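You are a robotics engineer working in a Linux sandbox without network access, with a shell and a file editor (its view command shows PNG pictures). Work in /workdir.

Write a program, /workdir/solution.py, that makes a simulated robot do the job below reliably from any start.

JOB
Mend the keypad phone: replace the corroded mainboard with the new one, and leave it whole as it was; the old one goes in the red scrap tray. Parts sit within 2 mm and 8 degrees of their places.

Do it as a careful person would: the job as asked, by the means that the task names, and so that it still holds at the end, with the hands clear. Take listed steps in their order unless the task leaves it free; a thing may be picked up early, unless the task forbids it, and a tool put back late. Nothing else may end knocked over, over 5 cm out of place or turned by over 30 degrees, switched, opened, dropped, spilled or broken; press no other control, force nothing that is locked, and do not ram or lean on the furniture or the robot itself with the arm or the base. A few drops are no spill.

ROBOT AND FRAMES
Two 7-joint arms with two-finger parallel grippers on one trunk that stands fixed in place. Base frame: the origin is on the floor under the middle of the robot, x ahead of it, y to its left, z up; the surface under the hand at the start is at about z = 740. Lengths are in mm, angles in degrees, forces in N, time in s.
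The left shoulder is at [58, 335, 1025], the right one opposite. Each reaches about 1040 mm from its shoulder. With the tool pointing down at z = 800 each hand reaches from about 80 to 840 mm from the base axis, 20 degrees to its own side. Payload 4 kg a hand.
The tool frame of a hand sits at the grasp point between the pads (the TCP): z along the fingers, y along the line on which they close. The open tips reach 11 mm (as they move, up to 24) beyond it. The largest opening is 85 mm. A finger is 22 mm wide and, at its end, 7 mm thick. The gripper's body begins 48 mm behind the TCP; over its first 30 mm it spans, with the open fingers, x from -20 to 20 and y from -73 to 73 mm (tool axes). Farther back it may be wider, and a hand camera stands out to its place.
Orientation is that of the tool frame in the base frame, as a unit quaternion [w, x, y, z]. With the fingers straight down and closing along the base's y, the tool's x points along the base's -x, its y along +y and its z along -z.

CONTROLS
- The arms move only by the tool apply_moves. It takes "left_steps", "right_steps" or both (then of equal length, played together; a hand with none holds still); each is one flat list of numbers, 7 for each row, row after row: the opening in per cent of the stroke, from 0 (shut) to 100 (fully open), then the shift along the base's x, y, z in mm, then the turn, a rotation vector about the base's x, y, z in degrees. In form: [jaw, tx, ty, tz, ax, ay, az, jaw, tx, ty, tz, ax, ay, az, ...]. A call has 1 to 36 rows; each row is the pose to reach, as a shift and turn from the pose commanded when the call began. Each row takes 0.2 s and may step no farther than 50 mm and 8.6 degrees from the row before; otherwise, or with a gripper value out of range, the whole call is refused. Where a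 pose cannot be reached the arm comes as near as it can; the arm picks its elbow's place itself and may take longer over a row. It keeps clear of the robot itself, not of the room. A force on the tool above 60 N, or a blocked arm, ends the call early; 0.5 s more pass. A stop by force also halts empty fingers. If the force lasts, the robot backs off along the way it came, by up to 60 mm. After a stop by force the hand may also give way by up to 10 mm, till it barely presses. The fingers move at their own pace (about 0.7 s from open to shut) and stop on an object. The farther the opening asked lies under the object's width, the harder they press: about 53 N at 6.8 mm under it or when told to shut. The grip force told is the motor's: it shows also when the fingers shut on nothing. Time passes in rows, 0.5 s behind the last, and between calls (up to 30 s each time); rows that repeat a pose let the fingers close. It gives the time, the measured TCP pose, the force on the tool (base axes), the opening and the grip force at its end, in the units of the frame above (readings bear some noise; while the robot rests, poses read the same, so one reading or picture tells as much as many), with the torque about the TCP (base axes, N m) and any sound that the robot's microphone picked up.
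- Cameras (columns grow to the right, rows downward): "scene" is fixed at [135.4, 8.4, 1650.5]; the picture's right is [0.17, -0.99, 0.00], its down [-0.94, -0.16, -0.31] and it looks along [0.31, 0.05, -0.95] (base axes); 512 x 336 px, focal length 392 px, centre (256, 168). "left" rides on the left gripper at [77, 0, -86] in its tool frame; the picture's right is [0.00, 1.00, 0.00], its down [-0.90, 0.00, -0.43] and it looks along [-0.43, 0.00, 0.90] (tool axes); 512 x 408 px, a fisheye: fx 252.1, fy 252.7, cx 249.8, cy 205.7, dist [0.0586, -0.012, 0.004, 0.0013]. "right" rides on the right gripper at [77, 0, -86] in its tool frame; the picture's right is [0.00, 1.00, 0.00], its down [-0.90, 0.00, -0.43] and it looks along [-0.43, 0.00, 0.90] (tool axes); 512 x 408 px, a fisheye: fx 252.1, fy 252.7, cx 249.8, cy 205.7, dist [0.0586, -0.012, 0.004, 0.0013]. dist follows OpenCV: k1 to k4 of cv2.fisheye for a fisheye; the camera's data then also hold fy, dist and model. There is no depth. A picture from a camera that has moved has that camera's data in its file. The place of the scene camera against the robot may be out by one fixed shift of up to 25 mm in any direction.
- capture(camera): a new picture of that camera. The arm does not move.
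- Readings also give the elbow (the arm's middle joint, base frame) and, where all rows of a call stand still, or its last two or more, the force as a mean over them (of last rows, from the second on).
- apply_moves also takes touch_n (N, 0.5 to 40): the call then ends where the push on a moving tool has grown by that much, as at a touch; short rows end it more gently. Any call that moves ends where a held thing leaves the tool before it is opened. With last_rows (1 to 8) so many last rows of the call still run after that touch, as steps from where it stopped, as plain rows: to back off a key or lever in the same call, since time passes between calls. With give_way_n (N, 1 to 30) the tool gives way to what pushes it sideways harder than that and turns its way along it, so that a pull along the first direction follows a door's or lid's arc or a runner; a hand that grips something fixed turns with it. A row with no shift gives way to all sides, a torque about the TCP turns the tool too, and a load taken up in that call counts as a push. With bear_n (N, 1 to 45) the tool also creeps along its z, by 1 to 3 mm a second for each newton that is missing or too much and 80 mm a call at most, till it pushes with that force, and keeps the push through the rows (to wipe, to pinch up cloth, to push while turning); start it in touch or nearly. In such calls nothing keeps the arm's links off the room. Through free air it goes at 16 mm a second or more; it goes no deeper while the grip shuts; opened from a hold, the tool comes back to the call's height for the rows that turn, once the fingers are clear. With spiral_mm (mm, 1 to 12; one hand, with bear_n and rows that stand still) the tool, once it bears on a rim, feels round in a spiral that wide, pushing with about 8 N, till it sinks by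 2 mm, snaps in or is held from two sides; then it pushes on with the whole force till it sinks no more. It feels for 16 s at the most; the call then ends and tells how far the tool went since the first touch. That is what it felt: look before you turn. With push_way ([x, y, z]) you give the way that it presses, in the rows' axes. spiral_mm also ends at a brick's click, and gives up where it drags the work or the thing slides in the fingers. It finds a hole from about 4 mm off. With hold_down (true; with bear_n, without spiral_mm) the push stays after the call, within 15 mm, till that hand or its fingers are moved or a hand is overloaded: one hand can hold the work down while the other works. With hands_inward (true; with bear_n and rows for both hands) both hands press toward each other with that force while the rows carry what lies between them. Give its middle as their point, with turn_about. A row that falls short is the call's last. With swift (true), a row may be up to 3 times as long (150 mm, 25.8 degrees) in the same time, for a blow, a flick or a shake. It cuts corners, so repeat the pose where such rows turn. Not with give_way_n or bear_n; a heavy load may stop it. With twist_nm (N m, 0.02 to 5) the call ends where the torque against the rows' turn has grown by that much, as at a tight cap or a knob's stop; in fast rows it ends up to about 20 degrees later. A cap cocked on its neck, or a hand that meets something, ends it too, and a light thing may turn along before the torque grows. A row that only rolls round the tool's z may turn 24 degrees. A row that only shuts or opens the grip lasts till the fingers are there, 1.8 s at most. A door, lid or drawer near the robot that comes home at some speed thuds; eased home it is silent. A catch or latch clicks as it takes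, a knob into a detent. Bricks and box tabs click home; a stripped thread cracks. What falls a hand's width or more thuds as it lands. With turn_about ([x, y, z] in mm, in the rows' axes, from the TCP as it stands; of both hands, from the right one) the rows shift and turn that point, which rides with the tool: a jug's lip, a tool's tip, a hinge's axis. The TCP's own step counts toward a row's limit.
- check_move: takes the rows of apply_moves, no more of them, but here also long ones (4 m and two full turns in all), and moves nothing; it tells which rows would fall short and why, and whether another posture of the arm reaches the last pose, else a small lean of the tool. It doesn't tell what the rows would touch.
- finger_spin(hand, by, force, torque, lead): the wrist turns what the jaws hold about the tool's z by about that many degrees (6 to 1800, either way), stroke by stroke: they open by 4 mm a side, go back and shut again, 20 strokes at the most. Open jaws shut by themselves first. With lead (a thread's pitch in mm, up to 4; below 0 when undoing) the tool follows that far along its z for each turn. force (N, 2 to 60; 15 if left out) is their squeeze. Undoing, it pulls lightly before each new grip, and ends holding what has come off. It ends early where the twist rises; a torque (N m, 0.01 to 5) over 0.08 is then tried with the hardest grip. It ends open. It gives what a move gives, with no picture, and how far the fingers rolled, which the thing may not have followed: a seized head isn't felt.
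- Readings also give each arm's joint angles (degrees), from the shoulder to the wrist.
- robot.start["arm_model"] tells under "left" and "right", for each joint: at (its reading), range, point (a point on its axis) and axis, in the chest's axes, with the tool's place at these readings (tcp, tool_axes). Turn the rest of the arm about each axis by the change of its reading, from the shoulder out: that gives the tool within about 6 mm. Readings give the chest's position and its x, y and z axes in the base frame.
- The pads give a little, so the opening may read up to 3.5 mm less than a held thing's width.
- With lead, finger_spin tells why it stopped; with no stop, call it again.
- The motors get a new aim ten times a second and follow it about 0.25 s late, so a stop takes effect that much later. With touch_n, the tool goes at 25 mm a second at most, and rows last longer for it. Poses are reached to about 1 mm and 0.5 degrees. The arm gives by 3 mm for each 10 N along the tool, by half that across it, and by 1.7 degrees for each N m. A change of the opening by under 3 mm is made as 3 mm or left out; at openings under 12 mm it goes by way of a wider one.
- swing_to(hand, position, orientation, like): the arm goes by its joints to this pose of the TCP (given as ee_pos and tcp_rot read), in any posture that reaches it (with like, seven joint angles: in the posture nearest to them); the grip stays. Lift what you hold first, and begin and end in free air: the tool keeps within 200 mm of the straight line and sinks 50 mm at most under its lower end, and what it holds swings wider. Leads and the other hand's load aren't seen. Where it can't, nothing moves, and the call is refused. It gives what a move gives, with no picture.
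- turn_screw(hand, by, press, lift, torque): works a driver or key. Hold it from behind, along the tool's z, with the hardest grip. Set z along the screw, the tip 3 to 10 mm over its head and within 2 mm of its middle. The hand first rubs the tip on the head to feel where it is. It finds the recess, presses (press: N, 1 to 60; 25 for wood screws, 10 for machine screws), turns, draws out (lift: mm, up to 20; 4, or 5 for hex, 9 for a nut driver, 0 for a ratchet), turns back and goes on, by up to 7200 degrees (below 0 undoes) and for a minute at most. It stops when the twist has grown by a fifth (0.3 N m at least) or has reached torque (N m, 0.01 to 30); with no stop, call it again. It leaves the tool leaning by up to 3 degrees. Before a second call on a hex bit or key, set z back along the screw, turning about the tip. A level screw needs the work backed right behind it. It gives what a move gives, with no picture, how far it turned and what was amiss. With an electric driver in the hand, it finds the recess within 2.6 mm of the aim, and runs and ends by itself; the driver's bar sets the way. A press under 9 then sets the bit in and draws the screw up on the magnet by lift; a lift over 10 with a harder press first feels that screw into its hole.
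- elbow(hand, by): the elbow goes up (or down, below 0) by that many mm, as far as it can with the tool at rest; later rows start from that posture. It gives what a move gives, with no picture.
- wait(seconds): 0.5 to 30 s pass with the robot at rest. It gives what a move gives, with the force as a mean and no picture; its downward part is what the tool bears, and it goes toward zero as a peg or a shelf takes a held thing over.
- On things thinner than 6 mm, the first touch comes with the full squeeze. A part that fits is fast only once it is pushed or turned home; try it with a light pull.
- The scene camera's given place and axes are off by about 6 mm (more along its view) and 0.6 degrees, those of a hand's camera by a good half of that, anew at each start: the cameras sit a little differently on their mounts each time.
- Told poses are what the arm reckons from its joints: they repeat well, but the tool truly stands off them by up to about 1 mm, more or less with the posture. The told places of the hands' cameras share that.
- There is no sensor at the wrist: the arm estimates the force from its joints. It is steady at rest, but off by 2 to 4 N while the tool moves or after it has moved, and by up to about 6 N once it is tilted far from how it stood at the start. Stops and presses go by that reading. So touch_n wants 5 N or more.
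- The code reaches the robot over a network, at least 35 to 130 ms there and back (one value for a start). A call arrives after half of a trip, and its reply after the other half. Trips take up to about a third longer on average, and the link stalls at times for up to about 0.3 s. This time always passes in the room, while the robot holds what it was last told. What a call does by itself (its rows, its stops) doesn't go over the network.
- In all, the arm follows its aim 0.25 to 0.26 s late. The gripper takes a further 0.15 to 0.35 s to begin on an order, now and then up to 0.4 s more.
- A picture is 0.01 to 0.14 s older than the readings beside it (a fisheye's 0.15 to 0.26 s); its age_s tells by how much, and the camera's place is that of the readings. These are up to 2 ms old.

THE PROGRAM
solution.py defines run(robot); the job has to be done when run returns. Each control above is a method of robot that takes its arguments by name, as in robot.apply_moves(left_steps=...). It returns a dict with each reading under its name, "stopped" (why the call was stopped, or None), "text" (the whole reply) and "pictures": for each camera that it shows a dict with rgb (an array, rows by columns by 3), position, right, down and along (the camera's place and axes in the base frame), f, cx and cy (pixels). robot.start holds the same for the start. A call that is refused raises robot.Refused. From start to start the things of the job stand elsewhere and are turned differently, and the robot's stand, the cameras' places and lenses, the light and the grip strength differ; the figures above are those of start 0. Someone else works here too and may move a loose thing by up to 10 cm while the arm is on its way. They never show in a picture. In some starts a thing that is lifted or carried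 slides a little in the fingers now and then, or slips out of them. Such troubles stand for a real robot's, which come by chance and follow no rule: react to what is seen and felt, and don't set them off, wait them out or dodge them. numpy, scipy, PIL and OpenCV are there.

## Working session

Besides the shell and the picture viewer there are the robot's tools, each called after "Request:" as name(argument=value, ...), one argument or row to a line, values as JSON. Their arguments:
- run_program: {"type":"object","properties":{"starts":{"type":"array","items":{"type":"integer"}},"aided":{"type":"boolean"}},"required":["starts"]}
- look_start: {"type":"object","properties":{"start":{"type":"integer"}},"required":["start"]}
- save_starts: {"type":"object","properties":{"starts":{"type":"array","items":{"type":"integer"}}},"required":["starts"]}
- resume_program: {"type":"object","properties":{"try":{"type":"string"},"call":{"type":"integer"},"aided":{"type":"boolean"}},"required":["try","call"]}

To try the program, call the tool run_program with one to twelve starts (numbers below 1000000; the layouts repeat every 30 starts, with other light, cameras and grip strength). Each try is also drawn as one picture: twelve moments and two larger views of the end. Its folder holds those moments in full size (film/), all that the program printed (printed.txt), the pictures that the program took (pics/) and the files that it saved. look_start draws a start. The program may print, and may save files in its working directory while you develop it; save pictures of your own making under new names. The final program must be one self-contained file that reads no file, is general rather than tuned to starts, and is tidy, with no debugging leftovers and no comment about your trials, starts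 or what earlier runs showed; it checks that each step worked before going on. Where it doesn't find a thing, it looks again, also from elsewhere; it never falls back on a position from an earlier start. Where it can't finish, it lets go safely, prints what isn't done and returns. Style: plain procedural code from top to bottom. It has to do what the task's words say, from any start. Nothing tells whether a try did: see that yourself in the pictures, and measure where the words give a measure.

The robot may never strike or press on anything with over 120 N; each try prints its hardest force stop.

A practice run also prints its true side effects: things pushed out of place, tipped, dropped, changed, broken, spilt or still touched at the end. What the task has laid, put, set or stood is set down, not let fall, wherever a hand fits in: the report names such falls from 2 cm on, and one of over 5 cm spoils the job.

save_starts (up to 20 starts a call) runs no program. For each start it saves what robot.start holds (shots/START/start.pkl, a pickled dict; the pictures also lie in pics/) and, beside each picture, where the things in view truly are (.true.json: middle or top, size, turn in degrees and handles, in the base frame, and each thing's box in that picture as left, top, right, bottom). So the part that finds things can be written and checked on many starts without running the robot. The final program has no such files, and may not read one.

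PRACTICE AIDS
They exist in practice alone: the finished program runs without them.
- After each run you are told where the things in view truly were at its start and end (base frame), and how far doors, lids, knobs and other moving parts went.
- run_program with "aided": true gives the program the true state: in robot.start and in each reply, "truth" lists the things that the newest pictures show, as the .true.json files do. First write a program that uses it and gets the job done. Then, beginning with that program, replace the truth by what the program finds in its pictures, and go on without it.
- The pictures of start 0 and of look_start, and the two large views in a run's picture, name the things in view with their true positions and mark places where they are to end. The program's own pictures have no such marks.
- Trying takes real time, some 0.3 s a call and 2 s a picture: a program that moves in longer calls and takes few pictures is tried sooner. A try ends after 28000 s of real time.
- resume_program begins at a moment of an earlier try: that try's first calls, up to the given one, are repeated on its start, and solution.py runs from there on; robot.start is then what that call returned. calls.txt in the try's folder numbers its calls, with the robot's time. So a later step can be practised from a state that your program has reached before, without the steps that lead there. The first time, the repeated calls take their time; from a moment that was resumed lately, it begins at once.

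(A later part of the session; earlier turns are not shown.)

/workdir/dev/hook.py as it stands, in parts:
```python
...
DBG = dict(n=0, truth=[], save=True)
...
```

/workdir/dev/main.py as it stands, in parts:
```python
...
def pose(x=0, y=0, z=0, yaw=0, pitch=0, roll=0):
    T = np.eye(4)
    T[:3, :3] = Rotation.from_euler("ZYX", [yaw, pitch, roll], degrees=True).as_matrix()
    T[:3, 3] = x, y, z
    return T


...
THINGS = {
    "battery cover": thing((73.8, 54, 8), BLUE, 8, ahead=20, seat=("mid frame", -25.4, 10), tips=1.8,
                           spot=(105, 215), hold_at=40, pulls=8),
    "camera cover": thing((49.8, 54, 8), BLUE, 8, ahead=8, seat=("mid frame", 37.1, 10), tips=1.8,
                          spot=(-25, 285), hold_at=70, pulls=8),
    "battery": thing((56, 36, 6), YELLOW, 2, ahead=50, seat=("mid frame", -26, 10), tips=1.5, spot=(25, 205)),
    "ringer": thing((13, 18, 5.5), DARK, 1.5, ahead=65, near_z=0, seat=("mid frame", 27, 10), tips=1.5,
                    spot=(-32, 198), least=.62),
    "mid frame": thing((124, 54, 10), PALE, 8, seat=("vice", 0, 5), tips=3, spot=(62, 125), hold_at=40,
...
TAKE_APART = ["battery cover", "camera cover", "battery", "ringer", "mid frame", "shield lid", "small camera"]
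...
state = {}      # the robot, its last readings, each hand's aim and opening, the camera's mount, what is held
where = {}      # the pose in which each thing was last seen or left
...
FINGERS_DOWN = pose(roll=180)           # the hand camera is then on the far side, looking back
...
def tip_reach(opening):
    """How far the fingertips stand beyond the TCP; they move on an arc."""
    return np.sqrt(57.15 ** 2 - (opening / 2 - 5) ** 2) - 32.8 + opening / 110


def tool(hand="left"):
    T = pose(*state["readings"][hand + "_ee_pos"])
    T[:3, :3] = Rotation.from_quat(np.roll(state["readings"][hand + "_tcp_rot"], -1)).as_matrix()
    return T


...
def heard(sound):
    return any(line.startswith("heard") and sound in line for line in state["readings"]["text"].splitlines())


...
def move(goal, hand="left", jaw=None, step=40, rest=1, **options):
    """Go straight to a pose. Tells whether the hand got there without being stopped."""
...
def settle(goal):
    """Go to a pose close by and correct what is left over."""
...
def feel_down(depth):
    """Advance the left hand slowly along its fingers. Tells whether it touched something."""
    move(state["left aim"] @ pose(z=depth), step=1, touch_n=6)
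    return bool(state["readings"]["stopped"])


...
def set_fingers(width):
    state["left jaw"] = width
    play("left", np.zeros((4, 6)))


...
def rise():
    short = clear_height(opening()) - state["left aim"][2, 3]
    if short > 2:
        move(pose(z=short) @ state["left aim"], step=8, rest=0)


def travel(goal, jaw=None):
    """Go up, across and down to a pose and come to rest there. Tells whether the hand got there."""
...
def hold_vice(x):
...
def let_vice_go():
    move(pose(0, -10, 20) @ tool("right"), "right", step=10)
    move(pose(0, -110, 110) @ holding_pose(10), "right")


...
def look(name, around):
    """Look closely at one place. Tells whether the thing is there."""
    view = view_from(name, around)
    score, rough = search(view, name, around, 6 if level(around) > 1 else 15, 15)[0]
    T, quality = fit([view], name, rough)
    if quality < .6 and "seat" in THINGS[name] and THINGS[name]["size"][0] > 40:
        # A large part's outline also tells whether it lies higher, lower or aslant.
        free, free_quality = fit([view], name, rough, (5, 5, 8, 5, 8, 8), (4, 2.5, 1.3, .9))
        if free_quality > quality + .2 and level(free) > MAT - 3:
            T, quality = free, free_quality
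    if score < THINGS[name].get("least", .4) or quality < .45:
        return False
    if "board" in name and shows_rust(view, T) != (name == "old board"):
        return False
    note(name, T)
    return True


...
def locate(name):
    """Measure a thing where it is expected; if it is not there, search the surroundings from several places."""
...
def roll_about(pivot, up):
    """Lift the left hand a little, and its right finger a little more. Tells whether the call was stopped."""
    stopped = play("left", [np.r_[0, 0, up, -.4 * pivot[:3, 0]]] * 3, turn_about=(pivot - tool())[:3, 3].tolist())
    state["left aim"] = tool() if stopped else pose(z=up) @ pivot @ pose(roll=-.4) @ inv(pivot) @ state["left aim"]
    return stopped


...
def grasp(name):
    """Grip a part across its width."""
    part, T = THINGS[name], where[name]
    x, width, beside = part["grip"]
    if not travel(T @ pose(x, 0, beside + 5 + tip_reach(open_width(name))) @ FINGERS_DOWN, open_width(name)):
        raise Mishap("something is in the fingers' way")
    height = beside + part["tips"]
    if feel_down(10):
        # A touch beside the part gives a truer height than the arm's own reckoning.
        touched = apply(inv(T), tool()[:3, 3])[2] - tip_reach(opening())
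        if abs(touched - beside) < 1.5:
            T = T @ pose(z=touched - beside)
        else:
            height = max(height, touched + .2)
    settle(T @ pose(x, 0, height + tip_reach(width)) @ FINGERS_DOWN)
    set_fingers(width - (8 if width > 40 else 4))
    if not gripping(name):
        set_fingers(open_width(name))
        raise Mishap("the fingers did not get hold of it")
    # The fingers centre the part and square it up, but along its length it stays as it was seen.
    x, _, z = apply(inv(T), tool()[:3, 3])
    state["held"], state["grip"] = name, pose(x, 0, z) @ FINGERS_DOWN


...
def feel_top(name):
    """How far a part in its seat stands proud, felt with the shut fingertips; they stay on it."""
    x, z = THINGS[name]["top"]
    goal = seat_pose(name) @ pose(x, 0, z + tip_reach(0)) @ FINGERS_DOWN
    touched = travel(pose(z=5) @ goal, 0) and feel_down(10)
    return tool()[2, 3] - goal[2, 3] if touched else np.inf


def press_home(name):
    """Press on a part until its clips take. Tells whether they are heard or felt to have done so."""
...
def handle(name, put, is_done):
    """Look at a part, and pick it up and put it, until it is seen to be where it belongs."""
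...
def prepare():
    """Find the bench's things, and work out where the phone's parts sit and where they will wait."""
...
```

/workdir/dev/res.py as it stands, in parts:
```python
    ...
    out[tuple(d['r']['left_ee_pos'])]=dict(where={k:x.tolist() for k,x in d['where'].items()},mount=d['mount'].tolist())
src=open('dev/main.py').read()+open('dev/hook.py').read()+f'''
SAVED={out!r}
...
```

Request:
run_program(
  starts=[26,0,2,6,8,10,11,13],
  aided=true,
)

```text
start 26: the program ran to its end; ended at 808 s after 536 calls; force stops 0; side effects: none; picture: runs/038_start26/film.png
truly, at the start (base frame, mm): new mainboard middle [535.0, 50.0, 756.0], turned -90.0 degrees; front shell middle [480.0, 165.0, 763.0], turned -90.0 degrees; mid frame middle [480.0, 165.0, 769.0], turned -90.0 degrees; battery cover middle [455.0, 165.0, 777.0], turned -90.0 degrees; camera cover middle [517.0, 165.0, 777.0], turned -90.0 degrees; red scrap tray top [435.0, -70.0, 750.0], turned -90.0 degrees; scrap tray middle [435.0, -70.0, 755.0], turned -90.0 degrees; phone vice middle [480.0, 165.0, 754.0], turned -90.0 degrees; grey work board middle [480.0, 165.0, 747.0], turned -90.0 degrees; keypad phone leaflet middle [765.0, 240.0, 873.0], turned -86.0 degrees
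truly, at the end (base frame, mm): front shell middle [483.0, 169.0, 763.0], turned -88.0 degrees; mid frame middle [483.0, 169.0, 769.0], turned -88.0 degrees; battery cover middle [458.0, 168.0, 777.0], turned -88.0 degrees; camera cover middle [520.0, 170.0, 777.0], turned -88.0 degrees; corroded mainboard middle [436.0, -69.0, 752.0], turned -90.0 degrees; red scrap tray top [436.0, -68.0, 750.0], turned -90.0 degrees; phone vice middle [483.0, 169.0, 754.0], turned -88.0 degrees; grey work board middle [481.0, 167.0, 747.0], turned -90.0 degrees; scrap tray middle [436.0, -68.0, 755.0], turned -90.0 degrees; keypad phone leaflet middle [765.0, 240.0, 873.0], turned -86.0 degrees
77
The phone has its new board and is whole again; the old board lies in the scrap tray.
   808 end

start 0: the program ran to its end; ended at 903 s after 646 calls; force stops 0; side effects: none; picture: runs/038_start0/film.png
truly, at the start (base frame, mm): new mainboard middle [485.0, 0.0, 756.0], turned -90.0 degrees; front shell middle [430.0, 115.0, 763.0], turned -90.0 degrees; mid frame middle [430.0, 115.0, 769.0], turned -90.0 degrees; battery cover middle [405.0, 115.0, 777.0], turned -90.0 degrees; camera cover middle [467.0, 115.0, 777.0], turned -90.0 degrees; red scrap tray top [385.0, -120.0, 750.0], turned -90.0 degrees; scrap tray middle [385.0, -120.0, 755.0], turned -90.0 degrees; phone vice middle [430.0, 115.0, 754.0], turned -90.0 degrees; grey work board middle [430.0, 115.0, 747.0], turned -90.0 degrees; keypad phone leaflet middle [722.0, 77.0, 873.0], turned -95.0 degrees
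truly, at the end (base frame, mm): new mainboard middle [435.0, 124.0, 768.0], turned -87.0 degrees; shield lid middle [411.0, 123.0, 769.0], turned -87.0 degrees; small camera middle [482.0, 127.0, 771.0], turned -87.0 degrees; slim battery middle [456.0, 319.0, 749.0], turned -90.0 degrees; ringer middle [399.0, 312.0, 749.0], turned -90.0 degrees; front shell middle [436.0, 125.0, 763.0], turned -87.0 degrees; mid frame middle [493.0, 239.0, 752.0], turned -90.0 degrees; battery cover middle [536.0, 329.0, 750.0], turned -90.0 degrees; camera cover middle [405.0, 399.0, 750.0], turned -90.0 degrees; corroded mainboard middle [387.0, -117.0, 752.0], turned -90.0 degrees; red scrap tray top [388.0, -117.0, 750.0], turned -90.0 degrees; phone vice middle [436.0, 125.0, 754.0], turned -87.0 degrees; grey work board middle [432.0, 119.0, 747.0], turned -90.0 degrees; scrap tray middle [388.0, -117.0, 755.0], turned -90.0 degrees; keypad phone leaflet middle [722.0, 77.0, 873.0], turned -95.0 degrees
mid frame, fit the ringer, fit the battery, fit the camera cover, fit the battery cover.
   903 end

start 2: the program ran to its end; ended at 778 s after 521 calls; force stops 0; side effects: none; picture: runs/038_start2/film.png
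truly, at the start (base frame, mm): new mainboard middle [485.0, 50.0, 756.0], turned -90.0 degrees; front shell middle [430.0, 165.0, 763.0], turned -90.0 degrees; mid frame middle [430.0, 165.0, 769.0], turned -90.0 degrees; battery cover middle [405.0, 165.0, 777.0], turned -90.0 degrees; camera cover middle [467.0, 165.0, 777.0], turned -90.0 degrees; red scrap tray top [385.0, -70.0, 750.0], turned -90.0 degrees; scrap tray middle [385.0, -70.0, 755.0], turned -90.0 degrees; phone vice middle [430.0, 165.0, 754.0], turned -90.0 degrees; grey work board middle [430.0, 165.0, 747.0], turned -90.0 degrees; keypad phone leaflet middle [725.0, 239.0, 873.0], turned -89.0 degrees
truly, at the end (base frame, mm): front shell middle [433.0, 169.0, 763.0], turned -89.0 degrees; mid frame middle [433.0, 169.0, 769.0], turned -89.0 degrees; battery cover middle [408.0, 168.0, 777.0], turned -89.0 degrees; camera cover middle [470.0, 170.0, 777.0], turned -89.0 degrees; corroded mainboard middle [386.0, -68.0, 752.0], turned -90.0 degrees; red scrap tray top [386.0, -69.0, 750.0], turned -90.0 degrees; phone vice middle [433.0, 169.0, 754.0], turned -89.0 degrees; grey work board middle [431.0, 166.0, 747.0], turned -90.0 degrees; scrap tray middle [386.0, -69.0, 755.0], turned -90.0 degrees; keypad phone leaflet middle [725.0, 239.0, 873.0], turned -89.0 degrees
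37
The phone has its new board and is whole again; the old board lies in the scrap tray.
   778 end

start 6: the program ran to its end; ended at 770 s after 511 calls; force stops 1, the hardest at 60 N; side effects: none; picture: runs/038_start6/film.png
truly, at the start (base frame, mm): new mainboard middle [435.0, 0.0, 756.0], turned -90.0 degrees; front shell middle [380.0, 115.0, 763.0], turned -90.0 degrees; mid frame middle [380.0, 115.0, 769.0], turned -90.0 degrees; battery cover middle [355.0, 115.0, 777.0], turned -90.0 degrees; camera cover middle [417.0, 115.0, 777.0], turned -90.0 degrees; red scrap tray top [335.0, -120.0, 750.0], turned -90.0 degrees; scrap tray middle [335.0, -120.0, 755.0], turned -90.0 degrees; phone vice middle [380.0, 115.0, 754.0], turned -90.0 degrees; grey work board middle [380.0, 115.0, 747.0], turned -90.0 degrees; keypad phone leaflet middle [667.0, 45.0, 873.0], turned -86.0 degrees
truly, at the end (base frame, mm): front shell middle [381.0, 118.0, 763.0], turned -89.0 degrees; mid frame middle [381.0, 118.0, 769.0], turned -89.0 degrees; battery cover middle [356.0, 118.0, 777.0], turned -89.0 degrees; camera cover middle [419.0, 119.0, 777.0], turned -89.0 degrees; corroded mainboard middle [336.0, -119.0, 752.0], turned -90.0 degrees; red scrap tray top [336.0, -119.0, 750.0], turned -90.0 degrees; phone vice middle [381.0, 118.0, 754.0], turned -89.0 degrees; grey work board middle [381.0, 116.0, 747.0], turned -90.0 degrees; scrap tray middle [336.0, -119.0, 755.0], turned -90.0 degrees; keypad phone leaflet middle [667.0, 45.0, 873.0], turned -86.0 degrees
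57
The phone has its new board and is whole again; the old board lies in the scrap tray.
   770 end

start 8: the program ran to its end; ended at 980 s after 644 calls; force stops 0; side effects: none; picture: runs/038_start8/film.png
truly, at the start (base frame, mm): new mainboard middle [435.0, 0.0, 756.0], turned -90.0 degrees; front shell middle [380.0, 115.0, 763.0], turned -90.0 degrees; mid frame middle [380.0, 115.0, 769.0], turned -90.0 degrees; battery cover middle [355.0, 115.0, 777.0], turned -90.0 degrees; camera cover middle [417.0, 115.0, 777.0], turned -90.0 degrees; red scrap tray top [335.0, -120.0, 750.0], turned -90.0 degrees; keypad phone leaflet middle [655.0, 101.0, 873.0], turned -89.0 degrees; scrap tray middle [335.0, -120.0, 755.0], turned -90.0 degrees; phone vice middle [380.0, 115.0, 754.0], turned -90.0 degrees; grey work board middle [380.0, 115.0, 747.0], turned -90.0 degrees
truly, at the end (base frame, mm): front shell middle [383.0, 122.0, 763.0], turned -88.0 degrees; mid frame middle [383.0, 122.0, 769.0], turned -88.0 degrees; battery cover middle [358.0, 121.0, 777.0], turned -88.0 degrees; camera cover middle [420.0, 124.0, 777.0], turned -88.0 degrees; corroded mainboard middle [335.0, -118.0, 752.0], turned -90.0 degrees; red scrap tray top [337.0, -117.0, 750.0], turned -90.0 degrees; phone vice middle [383.0, 122.0, 754.0], turned -88.0 degrees; grey work board middle [381.0, 118.0, 747.0], turned -90.0 degrees; scrap tray middle [337.0, -117.0, 755.0], turned -90.0 degrees; keypad phone leaflet middle [655.0, 101.0, 873.0], turned -89.0 degrees
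23
The phone has its new board and is whole again; the old board lies in the scrap tray.
   980 end

start 10: the program ran to its end; ended at 1085 s after 681 calls; force stops 0; side effects: none; picture: runs/038_start10/film.png
truly, at the start (base frame, mm): new mainboard middle [435.0, 0.0, 756.0], turned -90.0 degrees; front shell middle [380.0, 115.0, 763.0], turned -90.0 degrees; mid frame middle [380.0, 115.0, 769.0], turned -90.0 degrees; battery cover middle [355.0, 115.0, 777.0], turned -90.0 degrees; camera cover middle [417.0, 115.0, 777.0], turned -90.0 degrees; red scrap tray top [335.0, -120.0, 750.0], turned -90.0 degrees; scrap tray middle [335.0, -120.0, 755.0], turned -90.0 degrees; keypad phone leaflet middle [707.0, 104.0, 873.0], turned -88.0 degrees; phone vice middle [380.0, 115.0, 754.0], turned -90.0 degrees; grey work board middle [380.0, 115.0, 747.0], turned -90.0 degrees
truly, at the end (base frame, mm): front shell middle [381.0, 122.0, 763.0], turned -88.0 degrees; mid frame middle [381.0, 122.0, 769.0], turned -88.0 degrees; battery cover middle [356.0, 121.0, 777.0], turned -88.0 degrees; camera cover middle [418.0, 123.0, 777.0], turned -88.0 degrees; corroded mainboard middle [335.0, -116.0, 752.0], turned -90.0 degrees; red scrap tray top [336.0, -118.0, 750.0], turned -90.0 degrees; phone vice middle [381.0, 122.0, 754.0], turned -88.0 degrees; grey work board middle [380.0, 117.0, 747.0], turned -90.0 degrees; scrap tray middle [336.0, -118.0, 755.0], turned -90.0 degrees; keypad phone leaflet middle [707.0, 104.0, 873.0], turned -88.0 degrees
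17
The phone has its new board and is whole again; the old board lies in the scrap tray.
  1085 end

start 11: the program ran to its end; ended at 1056 s after 688 calls; force stops 0; side effects: none; picture: runs/038_start11/film.png
truly, at the start (base frame, mm): new mainboard middle [435.0, 0.0, 756.0], turned -90.0 degrees; front shell middle [380.0, 115.0, 763.0], turned -90.0 degrees; mid frame middle [380.0, 115.0, 769.0], turned -90.0 degrees; battery cover middle [355.0, 115.0, 777.0], turned -90.0 degrees; camera cover middle [417.0, 115.0, 777.0], turned -90.0 degrees; red scrap tray top [335.0, -120.0, 750.0], turned -90.0 degrees; scrap tray middle [335.0, -120.0, 755.0], turned -90.0 degrees; phone vice middle [380.0, 115.0, 754.0], turned -90.0 degrees; grey work board middle [380.0, 115.0, 747.0], turned -90.0 degrees; keypad phone leaflet middle [699.0, 104.0, 873.0], turned -88.0 degrees
truly, at the end (base frame, mm): front shell middle [384.0, 125.0, 763.0], turned -87.0 degrees; mid frame middle [384.0, 125.0, 769.0], turned -87.0 degrees; battery cover middle [358.0, 124.0, 777.0], turned -87.0 degrees; camera cover middle [421.0, 127.0, 777.0], turned -87.0 degrees; corroded mainboard middle [336.0, -117.0, 752.0], turned -90.0 degrees; red scrap tray top [337.0, -116.0, 750.0], turned -90.0 degrees; phone vice middle [384.0, 125.0, 754.0], turned -87.0 degrees; grey work board middle [381.0, 119.0, 747.0], turned -90.0 degrees; scrap tray middle [337.0, -116.0, 755.0], turned -90.0 degrees; keypad phone leaflet middle [699.0, 104.0, 873.0], turned -88.0 degrees
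47
The phone has its new board and is whole again; the old board lies in the scrap tray.
  1056 end

start 13: the program ran to its end; ended at 739 s after 493 calls; force stops 0; side effects: none; picture: runs/038_start13/film.png
truly, at the start (base frame, mm): new mainboard middle [485.0, 50.0, 756.0], turned -90.0 degrees; front shell middle [430.0, 165.0, 763.0], turned -90.0 degrees; mid frame middle [430.0, 165.0, 769.0], turned -90.0 degrees; battery cover middle [405.0, 165.0, 777.0], turned -90.0 degrees; camera cover middle [467.0, 165.0, 777.0], turned -90.0 degrees; red scrap tray top [385.0, -70.0, 750.0], turned -90.0 degrees; scrap tray middle [385.0, -70.0, 755.0], turned -90.0 degrees; phone vice middle [430.0, 165.0, 754.0], turned -90.0 degrees; keypad phone leaflet middle [728.0, 177.0, 873.0], turned -96.0 degrees; grey work board middle [430.0, 165.0, 747.0], turned -90.0 degrees
truly, at the end (base frame, mm): front shell middle [433.0, 170.0, 763.0], turned -88.0 degrees; mid frame middle [433.0, 170.0, 769.0], turned -89.0 degrees; battery cover middle [408.0, 169.0, 777.0], turned -89.0 degrees; camera cover middle [470.0, 171.0, 777.0], turned -89.0 degrees; corroded mainboard middle [386.0, -68.0, 752.0], turned -90.0 degrees; red scrap tray top [386.0, -68.0, 750.0], turned -90.0 degrees; phone vice middle [433.0, 170.0, 754.0], turned -88.0 degrees; grey work board middle [431.0, 167.0, 747.0], turned -90.0 degrees; scrap tray middle [386.0, -68.0, 755.0], turned -90.0 degrees; keypad phone leaflet middle [728.0, 177.0, 873.0], turned -96.0 degrees
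77
The phone has its new board and is whole again; the old board lies in the scrap tray.
   739 end
```

```bash
cd /workdir; for s in 26 0 2 6 8 10 11 13; do echo "== $s"; grep -a "levered" runs/038_start$s/log.txt | cut -c1-260; grep -a "^The \|Stopped\|STOPPED\|triang\|[]}>]The " runs/038_start$s/log.txt | sed 's/.*[]}>]The /The /' | cut -c1-150 | uniq -c | head -14; done
```

```text
== 26
(op 54.7 g 37){pop}<2N 0.3 z25.1>(op 54.7 g 18)<3N 0.5 z25.1><1N 0.5 z25.1><2N 0.4 z25.9><4N 0.5 z25.9><3N 0.6 z26.0><3N 0.7 z26.2><3N 0.6 z26.1><4N 0.5 z26.3><3N 0.4 z26.8><4N 0.4 z26.9> levered
      1 The shield lid: it lay askew and is taken anew.
      1 The phone has its new board and is whole again; the old board lies in the scrap tray.
== 0
<-2N 0.1 z27.6> levered
(op 54.9 g 52)<3N 0.2 z24.8><1N 0.5 z24.8><1N 0.5 z24.8>{pop}<1N 0.9 z25.0>{snap}(op 54.9 g 16)<2N 0.4 z24.7><1N 0.4 z24.7><1N 0.5 z24.8><1N 0.7 z25.0><1N 0.7 z25.0><1N 0.8 z25.3><1N 0.9 z25.3><1N 0.8 z25.6><1N 0.9 z25.8><1N 0.9 z25.8> levered
(op 54.9 g 52)<3N 0.4 z24.1>{pop}<1N 0.6 z24.2>{snap}(op 54.9 g 16)<3N 0.2 z24.4><1N 0.4 z24.4><0N 0.5 z24.4><0N 0.6 z24.4><1N 0.6 z24.6><1N 0.6 z24.6><1N 0.8 z24.8><2N 0.7 z25.1><1N 0.6 z25.1><1N 0.8 z25.3> levered
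(op 54.2 g 52)<-0N 0.4 z23.6><-0N 0.8 z23.6><-0N 0.7 z23.6>{pop}<0N 1.2 z23.8>(op 54.9 g 18)<2N 0.3 z24.2><-0N 0.4 z24.3><0N 0.5 z24.4><0N 0.5 z24.5><1N 0.5 z25.0><0N 0.4 z25.3><-1N 0.3 z25.4> levered
      1 (op 54.9 g 52)<-0N 0.2 z25.1><0N 0.2 z25.1><0N 0.6 z25.1>{pop}<-0N 0.5 z25.2>{snap}(op 54.9 g 16)<0N 0.6 z25.4><0N 0.7 z25.4><0N 0.8 z25.5><1N 0.9 z25
      3 The mid frame: its clips did not open.
      1 The shield lid is not where it was; searching.
      1    672      triangulated lvl 11.3 [4. 0. 0.] err   0.1   0.2 z  2.0 yaw  1.0 tilt 0
     11 The shield lid: the fingers did not get hold of it.
      1 Stopped: the shield lid could not be brought to its place. Not done: fit the shield lid, fit the mid frame, fit the ringer, fit the battery, fit the c
== 2
(op 54.9 g 38)<-1N 0.1 z24.1><-1N 0.3 z24.1>{pop}<2N 1.1 z24.2>{snap}(op 54.9 g 17)<2N 0.1 z25.2><2N 0.5 z25.2><2N 0.3 z25.2><-2N 0.4 z25.4><-2N 0.3 z25.4><-1N 0.4 z25.7><-2N 0.4 z26.0> levered
      1     99    STOPPED stopped in row 10 (left hand): the held thing left the tool; the commanded pose is now the measured one
      1 The camera cover: it slipped out of the fingers.
      1 The camera cover is not where it was; searching.
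      1    114      triangulated lvl -12.3 [0.8 0.  0. ] err   1.1  -0.6 z -0.4 yaw -0.2 tilt 0
      1 The phone has its new board and is whole again; the old board lies in the scrap tray.
== 6
(op 55.2 g 37)<1N 0.4 z24.4>{pop}<2N 0.6 z24.5>{snap}(op 55.2 g 16)<2N 0.2 z24.6><-0N 0.4 z24.7><0N 0.7 z24.7><0N 0.8 z24.9><0N 0.8 z24.9><-0N 0.9 z25.0><0N 0.9 z25.2><0N 0.7 z25.5><-0N 0.8 z25.7><-0N 0.7 z26.1> levered
      1    296    STOPPED stopped in row 4 (left hand): the force on the tool passed its limit at 60 N (the readings are from after the stop); the commanded p
      1 The small camera: the fingers did not get hold of it.
      1 The phone has its new board and is whole again; the old board lies in the scrap tray.
== 8
(op 54.8 g 53)<-1N 0.3 z24.3>{pop}<-3N 0.5 z24.4>{snap}(op 54.8 g 16)<-3N 0.4 z24.5><-3N 0.4 z24.5><-2N 0.5 z24.7><-2N 0.7 z24.7><-2N 0.8 z24.8><-2N 0.7 z25.2><-2N 0.6 z25.2><-2N 0.6 z25.5><-2N 0.6 z25.6><-2N 0.6 z25.9> levered
<-3N -0.2 z27.3> levered
<-1N 0.1 z27.1> levered
(op 54.8 g 43)<-1N 0.3 z24.0><-1N 0.3 z24.0><-2N 0.6 z24.0>{pop}<-0N 0.7 z24.2>(op 54.8 g 16)<-1N 0.3 z25.0><-1N 0.4 z25.1><-0N 0.5 z25.3><-1N 0.6 z25.3><-0N 0.5 z25.4><-0N 0.5 z25.4><-1N 0.7 z25.5><-1N 0.8 z25.6><-1N 0.7 z26.1> levered
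      1 The mid frame: its clips did not open.
      1 (op 54.8 g 54)<-1N 0.1 z24.6><-1N 0.1 z24.6><-1N 0.3 z24.6><-1N 0.6 z24.6>{pop}<-0N 0.8 z24.7>{snap}(op 54.8 g 16)<-2N 0.1 z25.2><-2N 0.1 z25.2><-0N 0
      1 The mid frame: its clips did not open.
      1 (op 54.8 g 54)<-2N 0.1 z24.7><-2N 0.1 z24.7><-2N 0.4 z24.7>{pop}<-2N 0.6 z24.9>{snap}(op 54.8 g 16)<-2N 0.1 z25.0><-2N 0.2 z25.1><-2N 0.2 z25.1><-1N 0
      1 The mid frame: its clips did not open.
      1 The phone has its new board and is whole again; the old board lies in the scrap tray.
== 10
<-1N 0.1 z25.5> levered
      1 (op 55.2 g 35)<0N -0.3 z24.9><-0N -0.1 z24.9>{pop}<-1N 0.0 z24.8>(op 54.8 g 17)<-0N -0.2 z24.9>   214    STOPPED stopped in row 3 (left hand): the hel
      1 The new board: it lay askew and is taken anew.
      2 The shield lid: it lay askew and is taken anew.
      1 The camera cover: it lay askew and is taken anew.
      1 The phone has its new board and is whole again; the old board lies in the scrap tray.
== 11
(op 55.4 g 36)<2N 0.2 z24.6>{pop}<1N 0.6 z24.7>{snap}(op 55.4 g 18)<0N 0.1 z24.5><-0N 0.2 z24.5><0N 0.5 z24.5><0N 0.5 z24.6><-1N 0.5 z24.7><-4N 0.6 z25.2><-4N 0.5 z25.2><-3N 0.6 z25.5><-2N 0.6 z25.4><-2N 0.7 z25.5> levered
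(op 55.0 g 31)<1N 0.0 z25.2><2N 0.3 z25.2>{pop}<1N 0.4 z25.3>{snap}(op 55.0 g 18)<-1N 0.1 z25.6><-1N 0.2 z25.6><-0N 0.5 z25.6><0N 0.5 z25.7><-0N 0.5 z25.7><1N 0.4 z26.0><0N 0.4 z26.0><0N 0.3 z26.2><2N -0.5 z27.2> levered
(op 55.0 g 31)<1N 0.0 z24.7><-0N 0.5 z24.7><-0N 0.4 z24.7>{pop}<1N 0.3 z25.0>{snap}(op 55.0 g 5)<-0N -0.1 z24.7><-0N -0.1 z24.7><-1N 0.0 z24.8><-0N 0.0 z25.0><0N 0.1 z25.2><0N 0.2 z25.5><1N 0.2 z25.5><0N 0.1 z25.6><1N -0.2 z26.1><1N -0.2 z26.2> levered
(op 55.0 g 31)<0N 0.1 z24.0><0N 0.1 z24.0>{pop}<0N 0.5 z24.2>(op 55.0 g 18)<3N 0.3 z25.2><3N 0.3 z25.3><4N 0.2 z25.7><3N 0.2 z25.7><3N 0.2 z25.6><3N 0.3 z25.7><4N 0.2 z25.8><5N 0.2 z25.9> levered
      3 The mid frame: its clips did not open.
      1 The shield lid: it lay askew and is taken anew.
      1 The phone has its new board and is whole again; the old board lies in the scrap tray.
== 13
(op 55.0 g 46)<1N 0.4 z24.7><1N 0.6 z24.7><1N 0.9 z24.7>{pop}<2N 0.8 z24.9>(op 55.0 g 17)<1N 0.5 z25.2><1N 0.5 z25.2><2N 0.6 z25.5><2N 0.7 z25.6><2N 0.7 z26.0><2N 0.4 z26.3><1N 0.4 z26.5><1N 0.5 z26.6> levered
      1 The phone has its new board and is whole again; the old board lies in the scrap tray.
```

```bash
cd /workdir; for s in 0 26 10 11; do echo "== $s"; awk '/home small camera/{f=1} /home shield lid True/{f=0} f' runs/038_start$s/log.txt | grep -av "look vice\|release" | sed 's/shield lid/lid/; s/  */ /g' | cut -c1-130 | head -${N:-17}; done; echo == 6;  grep -a -B3 -A6 "STOPPED" runs/038_start6/log.txt | sed 's/  */ /g' | cut -c1-200; sed -n '/^ *[0-9]* *29[0-9]\./p' runs/038_start6/calls.txt | cut -c1-200
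```

```text
== 0
 625 home small camera True proud -0.43
 627 v058 look lid ok s 0.99 q 1.00 d [-0.2 -0.4 0.5] lvl -12.3 err -0.5 -1.1 z -0.6 yaw -0.4 tilt 0
 641 picked lid touch 0.2 grip [ 0.1 0. 24.2] tips 0.3 op 28.0 g 20.6 q 1.00
 644 v060 look new board ok s 0.65 q 1.00 d [0.5 0.4 0. ] lvl 7.4 err 0.9 -0.7 z -0.9 yaw 0.5 tilt 0
 658 wiggle lid [-0. -0.3 0.7] -> [-0.1 0.4 0.4] F [0.7, -0.5, 4.9]
 664 v062 look lid NO s 0.95 q 0.39 d [-0.5 -0.3 -0.9] lvl 9.0 err -0.7 -0.6 z -0.3 yaw -0.5 tilt 0
The lid is not where it was; searching.
 669 v064 look lid ok s 0.90 q 0.73 d [ 0.8 0.7 -0.1] lvl 23.0 err 2.3 -0.2 z 13.7 yaw 0.4 tilt 0
 672 triangulated lvl 11.3 [4. 0. 0.] err 0.1 0.2 z 2.0 yaw 1.0 tilt 0
The lid: the fingers did not get hold of it.
 693 v069 look lid ok s 0.98 q 1.00 d [-0.7 0.3 -0.2] lvl 11.3 err -0.5 0.3 z 2.0 yaw -0.2 tilt 0
The lid: the fingers did not get hold of it.
 713 v072 look lid ok s 0.97 q 1.00 d [-0.2 -0.2 -0.1] lvl 11.3 err 0.3 0.2 z 2.0 yaw -0.3 tilt 0
The lid: the fingers did not get hold of it.
 733 v075 look lid ok s 0.95 q 1.00 d [ 0. -0.1 -0.1] lvl 11.3 err 0.3 0.0 z 2.0 yaw 0.6 tilt 0
The lid: the fingers did not get hold of it.
 755 v078 look lid ok s 0.98 q 1.00 d [ 0.1 0.1 -0.3] lvl 11.3 err 0.5 0.0 z 2.0 yaw 0.4 tilt 0
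== 26
 439 home small camera True proud -0.03
 441 v049 look lid ok s 0.99 q 1.00 d [ 0.2 0.1 -0. ] lvl -12.3 err -0.5 -1.1 z -0.3 yaw 0.1 tilt 0
 456 picked lid touch 0.4 grip [ 0.1 0. 23.9] tips 0.0 op 28.0 g 18.1 q 1.00
 459 v051 look new board ok s 0.65 q 1.00 d [-0. -0. -0.3] lvl 7.4 err -1.1 -0.8 z -0.6 yaw -0.3 tilt 0
 473 wiggle lid [ 0.1 -0. 0.8] -> [-0.3 -0.4 0.7] F [-1.8, 0.1, 3.1]
 479 v053 look lid ok s 0.95 q 1.00 d [ 0.5 -0.6 -0.8] lvl 9.0 err -0.7 -0.8 z -0.0 yaw -0.4 tilt 3
 486 home lid False proud 0.77
 497 picked lid touch -0.2 grip [ 0.5 0. 24.8] tips 0.9 op 28.0 g 17.7 q 1.00
The lid: it lay askew and is taken anew.
 510 v055 look lid ok s 0.99 q 1.00 d [ 0.6 -0.1 0.3] lvl -12.3 err 0.0 -0.9 z -0.3 yaw 0.3 tilt 0
 523 picked lid touch 0.4 grip [-0.3 0. 24.3] tips 0.4 op 28.0 g 18.0 q 1.00
 526 v057 look new board ok s 0.65 q 1.00 d [ 0.4 -0.1 0.2] lvl 7.4 err -0.6 -0.6 z -0.6 yaw 0.6 tilt 0
 540 wiggle lid [ 0.4 -0.3 0.5] -> [ 0.3 -0.1 0.4] F [-0.9, -0.2, 2.8]
 546 v059 look lid ok s 0.95 q 0.93 d [-0.1 1.2 0.2] lvl 9.0 err -0.9 -0.3 z -0.0 yaw -0.1 tilt 0
== 10
 522 home small camera True proud -0.33
 524 v054 look lid ok s 0.99 q 1.00 d [ 0.2 0.2 -0.1] lvl -12.3 err 0.6 2.1 z -0.6 yaw 0.8 tilt 0
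 537 picked lid touch -0.0 grip [ 0. 0. 24.4] tips 0.5 op 28.0 g 17.7 q 1.00
 541 v056 look new board ok s 0.65 q 1.00 d [0.2 0.6 0.1] lvl 7.4 err 0.4 1.4 z -0.9 yaw 0.9 tilt 0
 558 wiggle lid [0.1 0.1 0.6] -> [-0.7 -0.6 0.3] F [-0.1, 1.8, 3.8]
 564 v058 look lid ok s 0.98 q 1.00 d [-0.3 1.4 0.4] lvl 9.0 err 0.0 1.2 z -0.3 yaw 1.3 tilt 3
 571 home lid False proud 0.67
 586 picked lid touch -0.3 grip [-0.3 0. 25. ] tips 1.1 op 28.0 g 17.3 q 1.00
The lid: it lay askew and is taken anew.
 600 v060 look lid ok s 0.99 q 1.00 d [ 0.1 1.5 -0. ] lvl -12.3 err 0.2 1.4 z -0.6 yaw -0.1 tilt 0
 613 picked lid touch 0.1 grip [-0.1 0. 24.3] tips 0.5 op 28.4 g 17.4 q 1.00
 617 v062 look new board ok s 0.65 q 1.00 d [-0.1 0.2 -0.2] lvl 7.4 err 0.4 1.8 z -0.9 yaw 0.8 tilt 0
 631 wiggle lid [ 0.5 -0.5 0.5] -> [0.2 0.6 0.2] F [1.6, 1.8, 3.0]
 638 v064 look lid ok s 0.95 q 1.00 d [2.1 2.1 1.1] lvl 9.0 err 0.0 2.2 z -1.3 yaw 0.8 tilt 0
 650 picked lid touch 0.6 grip [-0.6 0. 24.2] tips 0.3 op 28.0 g 17.9 q 1.00
The lid: it lay askew and is taken anew.
 664 v066 look lid ok s 0.99 q 1.00 d [-0.5 1.5 0.8] lvl -12.3 err 0.4 1.6 z -0.6 yaw 0.6 tilt 0
== 11
 664 home small camera True proud -0.13
 666 v058 look lid ok s 0.99 q 1.00 d [ 0. -0.2 -0. ] lvl -12.3 err 0.8 -0.1 z 0.3 yaw 1.0 tilt 0
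 680 picked lid touch 0.0 grip [-0.2 0. 24.2] tips 0.3 op 28.1 g 20.1 q 1.00
 684 v060 look new board ok s 0.65 q 1.00 d [-0.2 -0.1 0.1] lvl 7.4 err 0.8 -0.1 z -0.0 yaw 0.9 tilt 0
 699 wiggle lid [ 0.1 -0.2 0.6] -> [ 0.1 -0.1 0.6] F [1.0, 1.2, 2.5]
 706 v062 look lid ok s 0.98 q 1.00 d [-0.9 -0. 0.5] lvl 9.0 err 0.2 -0.2 z 0.6 yaw 0.5 tilt 3
 713 home lid False proud 0.87
 727 picked lid touch -0.3 grip [ 0.3 0. 25. ] tips 1.1 op 28.1 g 17.3 q 1.00
The lid: it lay askew and is taken anew.
 740 v064 look lid ok s 0.99 q 1.00 d [ 1.3 -0.3 0.1] lvl -12.3 err 0.9 0.6 z 0.3 yaw 0.8 tilt 0
 754 picked lid touch -0.2 grip [ 0.1 0. 24.5] tips 0.6 op 28.1 g 16.7 q 1.00
 758 v066 look new board ok s 0.65 q 1.00 d [ 0.4 0.1 -0.1] lvl 7.4 err 1.3 -0.2 z -0.0 yaw 1.0 tilt 0
 775 wiggle lid [0.1 0.2 0.3] -> [-0.9 0.5 0.2] F [0.3, 1.1, 4.5]
 782 v068 look lid ok s 0.95 q 0.94 d [-1.1 -0.4 0.1] lvl 9.0 err 0.4 -1.1 z 0.6 yaw -0.0 tilt 0
== 6
 284 v029 look shield lid ok s 0.99 q 1.00 d [ 0.1 -0.5 -0.3] lvl -12.3 err -0.8 -0.7 z -0.5 yaw -0.3 tilt 0
 286 v030 look vice ok s 0.66 q 1.00 d [ 0.2 -0.4 -0. ] lvl 0.0 err -0.6 -0.0 z -0.2 yaw -0.4 tilt 0
 288 v031 look small camera ok s 0.84 q 1.00 d [-0.4 0.3 -0. ] lvl 9.0 err -1.0 -0.2 z -0.2 yaw -0.4 tilt 0
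 296 STOPPED stopped in row 4 (left hand): the force on the tool passed its limit at 60 N (the readings are from after the stop); the commanded pose is now the mea
The small camera: the fingers did not get hold of it.
 302 v033 look vice ok s 0.66 q 1.00 d [-0.1 -0.2 0. ] lvl 0.0 err -0.7 -0.2 z -0.2 yaw -0.3 tilt 0
 304 v034 look small camera ok s 0.89 q 1.00 d [ 0.7 -0.3 -2. ] lvl 9.0 err -1.3 -0.8 z -0.2 yaw -1.4 tilt 0
 319 picked small camera touch 0.2 grip [-0.5 0. 25.7] tips 1.3 op 9.9 g 28.9 q 1.00
 327 release small camera lvl -11.9
 332 v036 look small camera ok s 0.93 q 1.00 d [-0.4 -0.7 -0.1] lvl -12.3 err -0.7 -0.4 z -0.5 yaw -0.0 tilt 0
198 290.4 s apply_moves
199 292.6 s apply_moves
200 295.1 s apply_moves
201 296.0 s apply_moves
202 297.6 s apply_moves
203 299.4 s apply_moves
```

```bash
cd /workdir; python - <<'E'
s=open('dev/main.py').read()
def rep(a,b):
    global s
    assert s.count(a)==1,(s.count(a),a)
    s=s.replace(a,b)
s=s.replace("least=.62","least=.68")
rep('''    if score < THINGS[name].get("least", .4) or quality < .45:''','''    if score < THINGS[name].get("least", .4) or (quality < .45 and score < .85):''')
rep("        if abs(touched - beside) < 1.5:","        if -3.5 < touched - beside < 1.5:")
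open('dev/main.py','w').write(s)
E
cat > dev/x6.py <<'E'
def lever2(kind):
    pivot = where["mid frame"] @ pose(0, 27, -5)
    goal = pivot @ pose(roll=-8) @ pose(0, -27.8, tip_reach(55)) @ FINGERS_DOWN
    travel(pose(z=2) @ goal, 63)
    feel_down(6)
    settle(pose(z=tool()[2, 3] - goal[2, 3] + 1.8) @ goal)
    tq=lambda: state["readings"]["left_wrist_torque"][0]
    base=tq(); out='%s b%.1f '%(kind,base)
    def snd(): return 'P'*heard('pop')+'S'*heard('snap')
    set_fingers(51 if kind=='B' else 47); out+='g%.0f%s '%(state["readings"]["left_grip_force"],snd())
    start = tool()[2, 3]; popped=heard('pop')
    for i in range(14):
        if kind=='A' and tq()-base>.8 and state["left jaw"]<52: state["left jaw"]+=3.2; out+='L'
        if kind=='C' and popped and state["left jaw"]<48: state["left jaw"]+=3.5; out+='L'
        st=roll_about(pivot, 0); popped|=heard('pop')
        out+='%s%.0f/%.0f '%(snd(),10*(tq()-base),10*(tool()[2,3]-start))
        if st or tool()[2, 3] > start + 1.8: break
    out+='g%.0f '%state["readings"]["left_grip_force"]
    set_fingers(65); out+=snd()
    move(pose(z=6) @ state["left aim"]); out+=snd()
    return out
def run(robot):
    global print
    print=lambda *a,**k:None
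    DBG["save"]=False
    state.update(robot=robot, readings=robot.start, held=None, station=None, mount=np.eye(4))
    for hand in ("left", "right"):
        state[hand + " aim"], state[hand + " jaw"] = tool(hand), robot.start[hand + "_opening"]
    prepare()
    for name in TAKE_APART[:4]: handle(name,park,is_parked)
    f=open('lev.txt','w')
    for kind in 'ACBACB':
        locate('mid frame'); hold_vice(40); o=lever2(kind); let_vice_go()
        locate('vice'); p=feel_top('mid frame'); h=p<.5 or press_home('mid frame'); F=state["readings"]["left_wrist_force"][2]; rise()
        _print(o,'| proud %.1f home %d F %.0f'%(p,h,F),file=f,flush=True)
E
cat dev/main.py dev/hook.py dev/x6.py > solution.py
```

```text
(no output)
```

Request:
run_program(
  starts=[26,0,8,11],
  aided=true,
)

```text
start 26: the program ran to its end; ended at 502 s after 366 calls; force stops 0; side effects: none; picture: runs/039_start26/film.png
truly, at the start (base frame, mm): new mainboard middle [535.0, 50.0, 756.0], turned -90.0 degrees; front shell middle [480.0, 165.0, 763.0], turned -90.0 degrees; mid frame middle [480.0, 165.0, 769.0], turned -90.0 degrees; battery cover middle [455.0, 165.0, 777.0], turned -90.0 degrees; camera cover middle [517.0, 165.0, 777.0], turned -90.0 degrees; red scrap tray top [435.0, -70.0, 750.0], turned -90.0 degrees; scrap tray middle [435.0, -70.0, 755.0], turned -90.0 degrees; phone vice middle [480.0, 165.0, 754.0], turned -90.0 degrees; grey work board middle [480.0, 165.0, 747.0], turned -90.0 degrees; keypad phone leaflet middle [765.0, 240.0, 873.0], turned -86.0 degrees
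truly, at the end (base frame, mm): new mainboard middle [539.0, 54.0, 756.0], turned -90.0 degrees; small camera middle [536.0, 179.0, 771.0], turned -86.0 degrees; slim battery middle [504.0, 370.0, 749.0], turned -90.0 degrees; ringer middle [446.0, 363.0, 749.0], turned -89.0 degrees; front shell middle [489.0, 176.0, 763.0], turned -86.0 degrees; mid frame middle [489.0, 176.0, 769.0], turned -86.0 degrees; battery cover middle [585.0, 380.0, 750.0], turned -90.0 degrees; camera cover middle [454.0, 449.0, 750.0], turned -90.0 degrees; red scrap tray top [439.0, -66.0, 750.0], turned -90.0 degrees; phone vice middle [489.0, 176.0, 754.0], turned -86.0 degrees; grey work board middle [483.0, 169.0, 747.0], turned -90.0 degrees; scrap tray middle [439.0, -66.0, 755.0], turned -90.0 degrees; keypad phone leaflet middle [765.0, 240.0, 873.0], turned -86.0 degrees

start 0: the program ran to its end; ended at 515 s after 380 calls; force stops 0; side effects: none; picture: runs/039_start0/film.png
truly, at the start (base frame, mm): new mainboard middle [485.0, 0.0, 756.0], turned -90.0 degrees; front shell middle [430.0, 115.0, 763.0], turned -90.0 degrees; mid frame middle [430.0, 115.0, 769.0], turned -90.0 degrees; battery cover middle [405.0, 115.0, 777.0], turned -90.0 degrees; camera cover middle [467.0, 115.0, 777.0], turned -90.0 degrees; red scrap tray top [385.0, -120.0, 750.0], turned -90.0 degrees; scrap tray middle [385.0, -120.0, 755.0], turned -90.0 degrees; phone vice middle [430.0, 115.0, 754.0], turned -90.0 degrees; grey work board middle [430.0, 115.0, 747.0], turned -90.0 degrees; keypad phone leaflet middle [722.0, 77.0, 873.0], turned -95.0 degrees
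truly, at the end (base frame, mm): new mainboard middle [487.0, 3.0, 756.0], turned -90.0 degrees; small camera middle [484.0, 128.0, 771.0], turned -86.0 degrees; slim battery middle [456.0, 319.0, 749.0], turned -90.0 degrees; ringer middle [397.0, 312.0, 749.0], turned -90.0 degrees; front shell middle [437.0, 124.0, 763.0], turned -86.0 degrees; mid frame middle [437.0, 124.0, 769.0], turned -86.0 degrees; battery cover middle [536.0, 329.0, 750.0], turned -90.0 degrees; camera cover middle [406.0, 399.0, 750.0], turned -90.0 degrees; red scrap tray top [388.0, -117.0, 750.0], turned -90.0 degrees; phone vice middle [437.0, 124.0, 754.0], turned -86.0 degrees; grey work board middle [432.0, 118.0, 747.0], turned -90.0 degrees; scrap tray middle [388.0, -117.0, 755.0], turned -90.0 degrees; keypad phone leaflet middle [722.0, 77.0, 873.0], turned -95.0 degrees

start 8: the program crashed; ended at 225 s after 156 calls; force stops 0; side effects: none; picture: runs/039_start8/film.png
truly, at the start (base frame, mm): new mainboard middle [435.0, 0.0, 756.0], turned -90.0 degrees; front shell middle [380.0, 115.0, 763.0], turned -90.0 degrees; mid frame middle [380.0, 115.0, 769.0], turned -90.0 degrees; battery cover middle [355.0, 115.0, 777.0], turned -90.0 degrees; camera cover middle [417.0, 115.0, 777.0], turned -90.0 degrees; red scrap tray top [335.0, -120.0, 750.0], turned -90.0 degrees; keypad phone leaflet middle [655.0, 101.0, 873.0], turned -89.0 degrees; scrap tray middle [335.0, -120.0, 755.0], turned -90.0 degrees; phone vice middle [380.0, 115.0, 754.0], turned -90.0 degrees; grey work board middle [380.0, 115.0, 747.0], turned -90.0 degrees
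truly, at the end (base frame, mm): new mainboard middle [435.0, 1.0, 756.0], turned -90.0 degrees; small camera middle [428.0, 117.0, 771.0], turned -89.0 degrees; slim battery middle [367.0, 166.0, 761.0], turned -89.0 degrees; ringer middle [408.0, 117.0, 776.0], turned -89.0 degrees; front shell middle [381.0, 117.0, 763.0], turned -89.0 degrees; mid frame middle [381.0, 117.0, 769.0], turned -89.0 degrees; battery cover middle [487.0, 328.0, 750.0], turned -90.0 degrees; camera cover middle [357.0, 400.0, 750.0], turned -89.0 degrees; red scrap tray top [335.0, -119.0, 750.0], turned -90.0 degrees; phone vice middle [381.0, 117.0, 754.0], turned -89.0 degrees; grey work board middle [380.0, 116.0, 747.0], turned -90.0 degrees; scrap tray middle [335.0, -119.0, 755.0], turned -90.0 degrees; keypad phone leaflet middle [655.0, 101.0, 873.0], turned -89.0 degrees
Traceback (most recent call last):
  File "solution.py", line 963, in run
    for name in TAKE_APART[:4]: handle(name,park,is_parked)
                                ~~~~~~^^^^^^^^^^^^^^^^^^^^^
  File "solution.py", line 805, in handle
    raise GiveUp(f"the {name} could not be brought to its place")
<run_path>.GiveUp: the battery could not be brought to its place

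start 11: the program ran to its end; ended at 520 s after 362 calls; force stops 0; side effects: none; picture: runs/039_start11/film.png
truly, at the start (base frame, mm): new mainboard middle [435.0, 0.0, 756.0], turned -90.0 degrees; front shell middle [380.0, 115.0, 763.0], turned -90.0 degrees; mid frame middle [380.0, 115.0, 769.0], turned -90.0 degrees; battery cover middle [355.0, 115.0, 777.0], turned -90.0 degrees; camera cover middle [417.0, 115.0, 777.0], turned -90.0 degrees; red scrap tray top [335.0, -120.0, 750.0], turned -90.0 degrees; scrap tray middle [335.0, -120.0, 755.0], turned -90.0 degrees; phone vice middle [380.0, 115.0, 754.0], turned -90.0 degrees; grey work board middle [380.0, 115.0, 747.0], turned -90.0 degrees; keypad phone leaflet middle [699.0, 104.0, 873.0], turned -88.0 degrees
truly, at the end (base frame, mm): new mainboard middle [437.0, 3.0, 756.0], turned -90.0 degrees; small camera middle [432.0, 127.0, 771.0], turned -87.0 degrees; slim battery middle [404.0, 320.0, 749.0], turned -90.0 degrees; ringer middle [348.0, 312.0, 749.0], turned -90.0 degrees; front shell middle [385.0, 124.0, 763.0], turned -87.0 degrees; mid frame middle [385.0, 124.0, 769.0], turned -87.0 degrees; battery cover middle [487.0, 330.0, 750.0], turned -90.0 degrees; camera cover middle [355.0, 399.0, 750.0], turned -90.0 degrees; red scrap tray top [337.0, -117.0, 750.0], turned -90.0 degrees; phone vice middle [385.0, 124.0, 754.0], turned -87.0 degrees; grey work board middle [382.0, 118.0, 747.0], turned -90.0 degrees; scrap tray middle [337.0, -117.0, 755.0], turned -90.0 degrees; keypad phone leaflet middle [699.0, 104.0, 873.0], turned -88.0 degrees
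```

```bash
cd /workdir; for s in 26 0 8 11; do echo == $s; cat runs/039_start$s/lev.txt; done
```

```text
== 26
A b0.2 g37 1/1 3/0 P5/2 8/3 5/6 2/13 5/13 5/15 6/16 5/17 8/19 g37  | proud 1.0 home 1 F 30
C b0.2 g37 2/0 3/0 P4/1 L4/9 5/10 5/11 6/13 6/14 7/15 6/17 3/21 g20  | proud 1.0 home 1 F 31
B b0.1 g18 2/0 4/0 6/0 7/0 8/2 8/6 8/7 8/7 9/9 9/9 2/11 g14  | proud -0.1 home 1 F 2
A b0.1 g37 0/0 1/0 P2/2 5/1 6/2 5/10 7/10 5/11 3/14 2/14 5/15 3/22 g36  | proud 0.9 home 1 F 31
C b0.1 g37 3/0 P2/0 L4/1 4/2 3/10 4/11 3/15 4/15 4/17 2/21 g20  | proud 1.2 home 1 F 32
B b0.1 g18 1/0 1/0 4/1 6/2 6/3 6/4 7/5 6/7 7/8 6/12 7/13 8/14 2/25 g8  | proud -0.3 home 1 F 2
== 0
A b0.2 g52 3/0 P4/1 5/1 6/2 11/3 L6/10 8/12 7/12 8/14 4/13 4/13 5/14 5/16 5/20 g23  | proud 1.0 home 1 F 36
C b0.2 g51 1/0 1/0 1/0 P1/2 L3/3 4/8 6/9 6/10 5/12 5/13 4/14 3/18 g23  | proud 0.9 home 1 F 38
B b0.2 g20 2/0 4/1 4/1 6/2 6/4 6/5 5/6 7/7 7/8 6/8 8/11 6/12 9/13 -0/24 g8  | proud -0.2 home 1 F 1
A b0.3 g51 0/0 2/0 P5/1 8/1 L4/11 4/11 5/13 6/13 5/14 3/20 g23  | proud 0.9 home 1 F 36
C b0.2 g52 2/0 6/0 6/0 P8/2 L5/5 4/10 4/9 4/12 4/12 3/18 4/20 g23  | proud 0.6 home 1 F 37
B b0.2 g20 3/0 7/0 7/0 7/1 7/2 7/1 8/3 7/5 7/6 8/7 8/8 8/9 8/10 2/23 g14  | proud -0.2 home 1 F 2
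== 8
== 11
A b0.0 g36 2/0 2/0 P2/2 6/2 6/3 2/10 3/11 2/12 5/13 5/15 4/16 3/22 g30  | proud 1.1 home 1 F 33
C b0.1 g36 3/0 2/0 P2/1 L3/2 3/4 2/9 2/9 4/11 5/14 5/14 5/15 1/20 g22  | proud 1.2 home 1 F 34
B b0.0 g20 2/0 3/0 6/1 5/1 4/4 5/6 5/6 5/7 -2/9 g16  | proud -0.1 home 1 F 1
A b-0.1 g36 0/0 3/0 P4/1 6/2 6/4 2/7 7/7 8/9 4/10 8/15 L5/16 2/19 g21  | proud 1.0 home 1 F 34
C b0.1 g35 1/0 4/0 6/0 P4/2 L5/3 5/8 6/8 5/12 3/12 5/13 3/16 2/19 g22  | proud 1.0 home 1 F 33
B b-0.3 g20 5/0 5/1 6/1 6/1 7/5 6/5 7/8 7/8 8/9 6/10 7/12 6/12 8/16 -0/24 g10  | proud -0.1 home 1 F 1
cat: runs/039_start8/lev.txt: No such file or directory
```

```bash
cd /workdir; ls runs/039_start8 | head -50 | tr '\n' ' '; ls runs/039_start8/pics | tail -4; grep -n "run_program\|mid frame" -c dev/main.py; tail -30 runs/039_start8/calls.txt | awk '{printf "%s %s %s; ", $1,$2,$4}'
```

```text
calls.txt film film.png log.txt pics printed.txt solution.py 181_left.json
181_left.png
186_left.json
186_left.png
10
127 187.6 apply_moves; 128 189.9 apply_moves; 129 191.1 apply_moves; 130 192.8 apply_moves; 131 192.8 capture; 132 194.2 apply_moves; 133 196.3 apply_moves; 134 197.5 apply_moves; 135 199.2 apply_moves; 136 199.3 capture; 137 200.6 apply_moves; 138 202.8 apply_moves; 139 204.0 apply_moves; 140 205.7 apply_moves; 141 205.8 capture; 142 207.1 apply_moves; 143 209.3 apply_moves; 144 210.5 apply_moves; 145 212.2 apply_moves; 146 212.4 capture; 147 213.7 apply_moves; 148 215.8 apply_moves; 149 217.1 apply_moves; 150 218.8 apply_moves; 151 218.8 capture; 152 220.1 apply_moves; 153 222.3 apply_moves; 154 223.6 apply_moves; 155 225.2 apply_moves; 156 225.3 capture; 
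```

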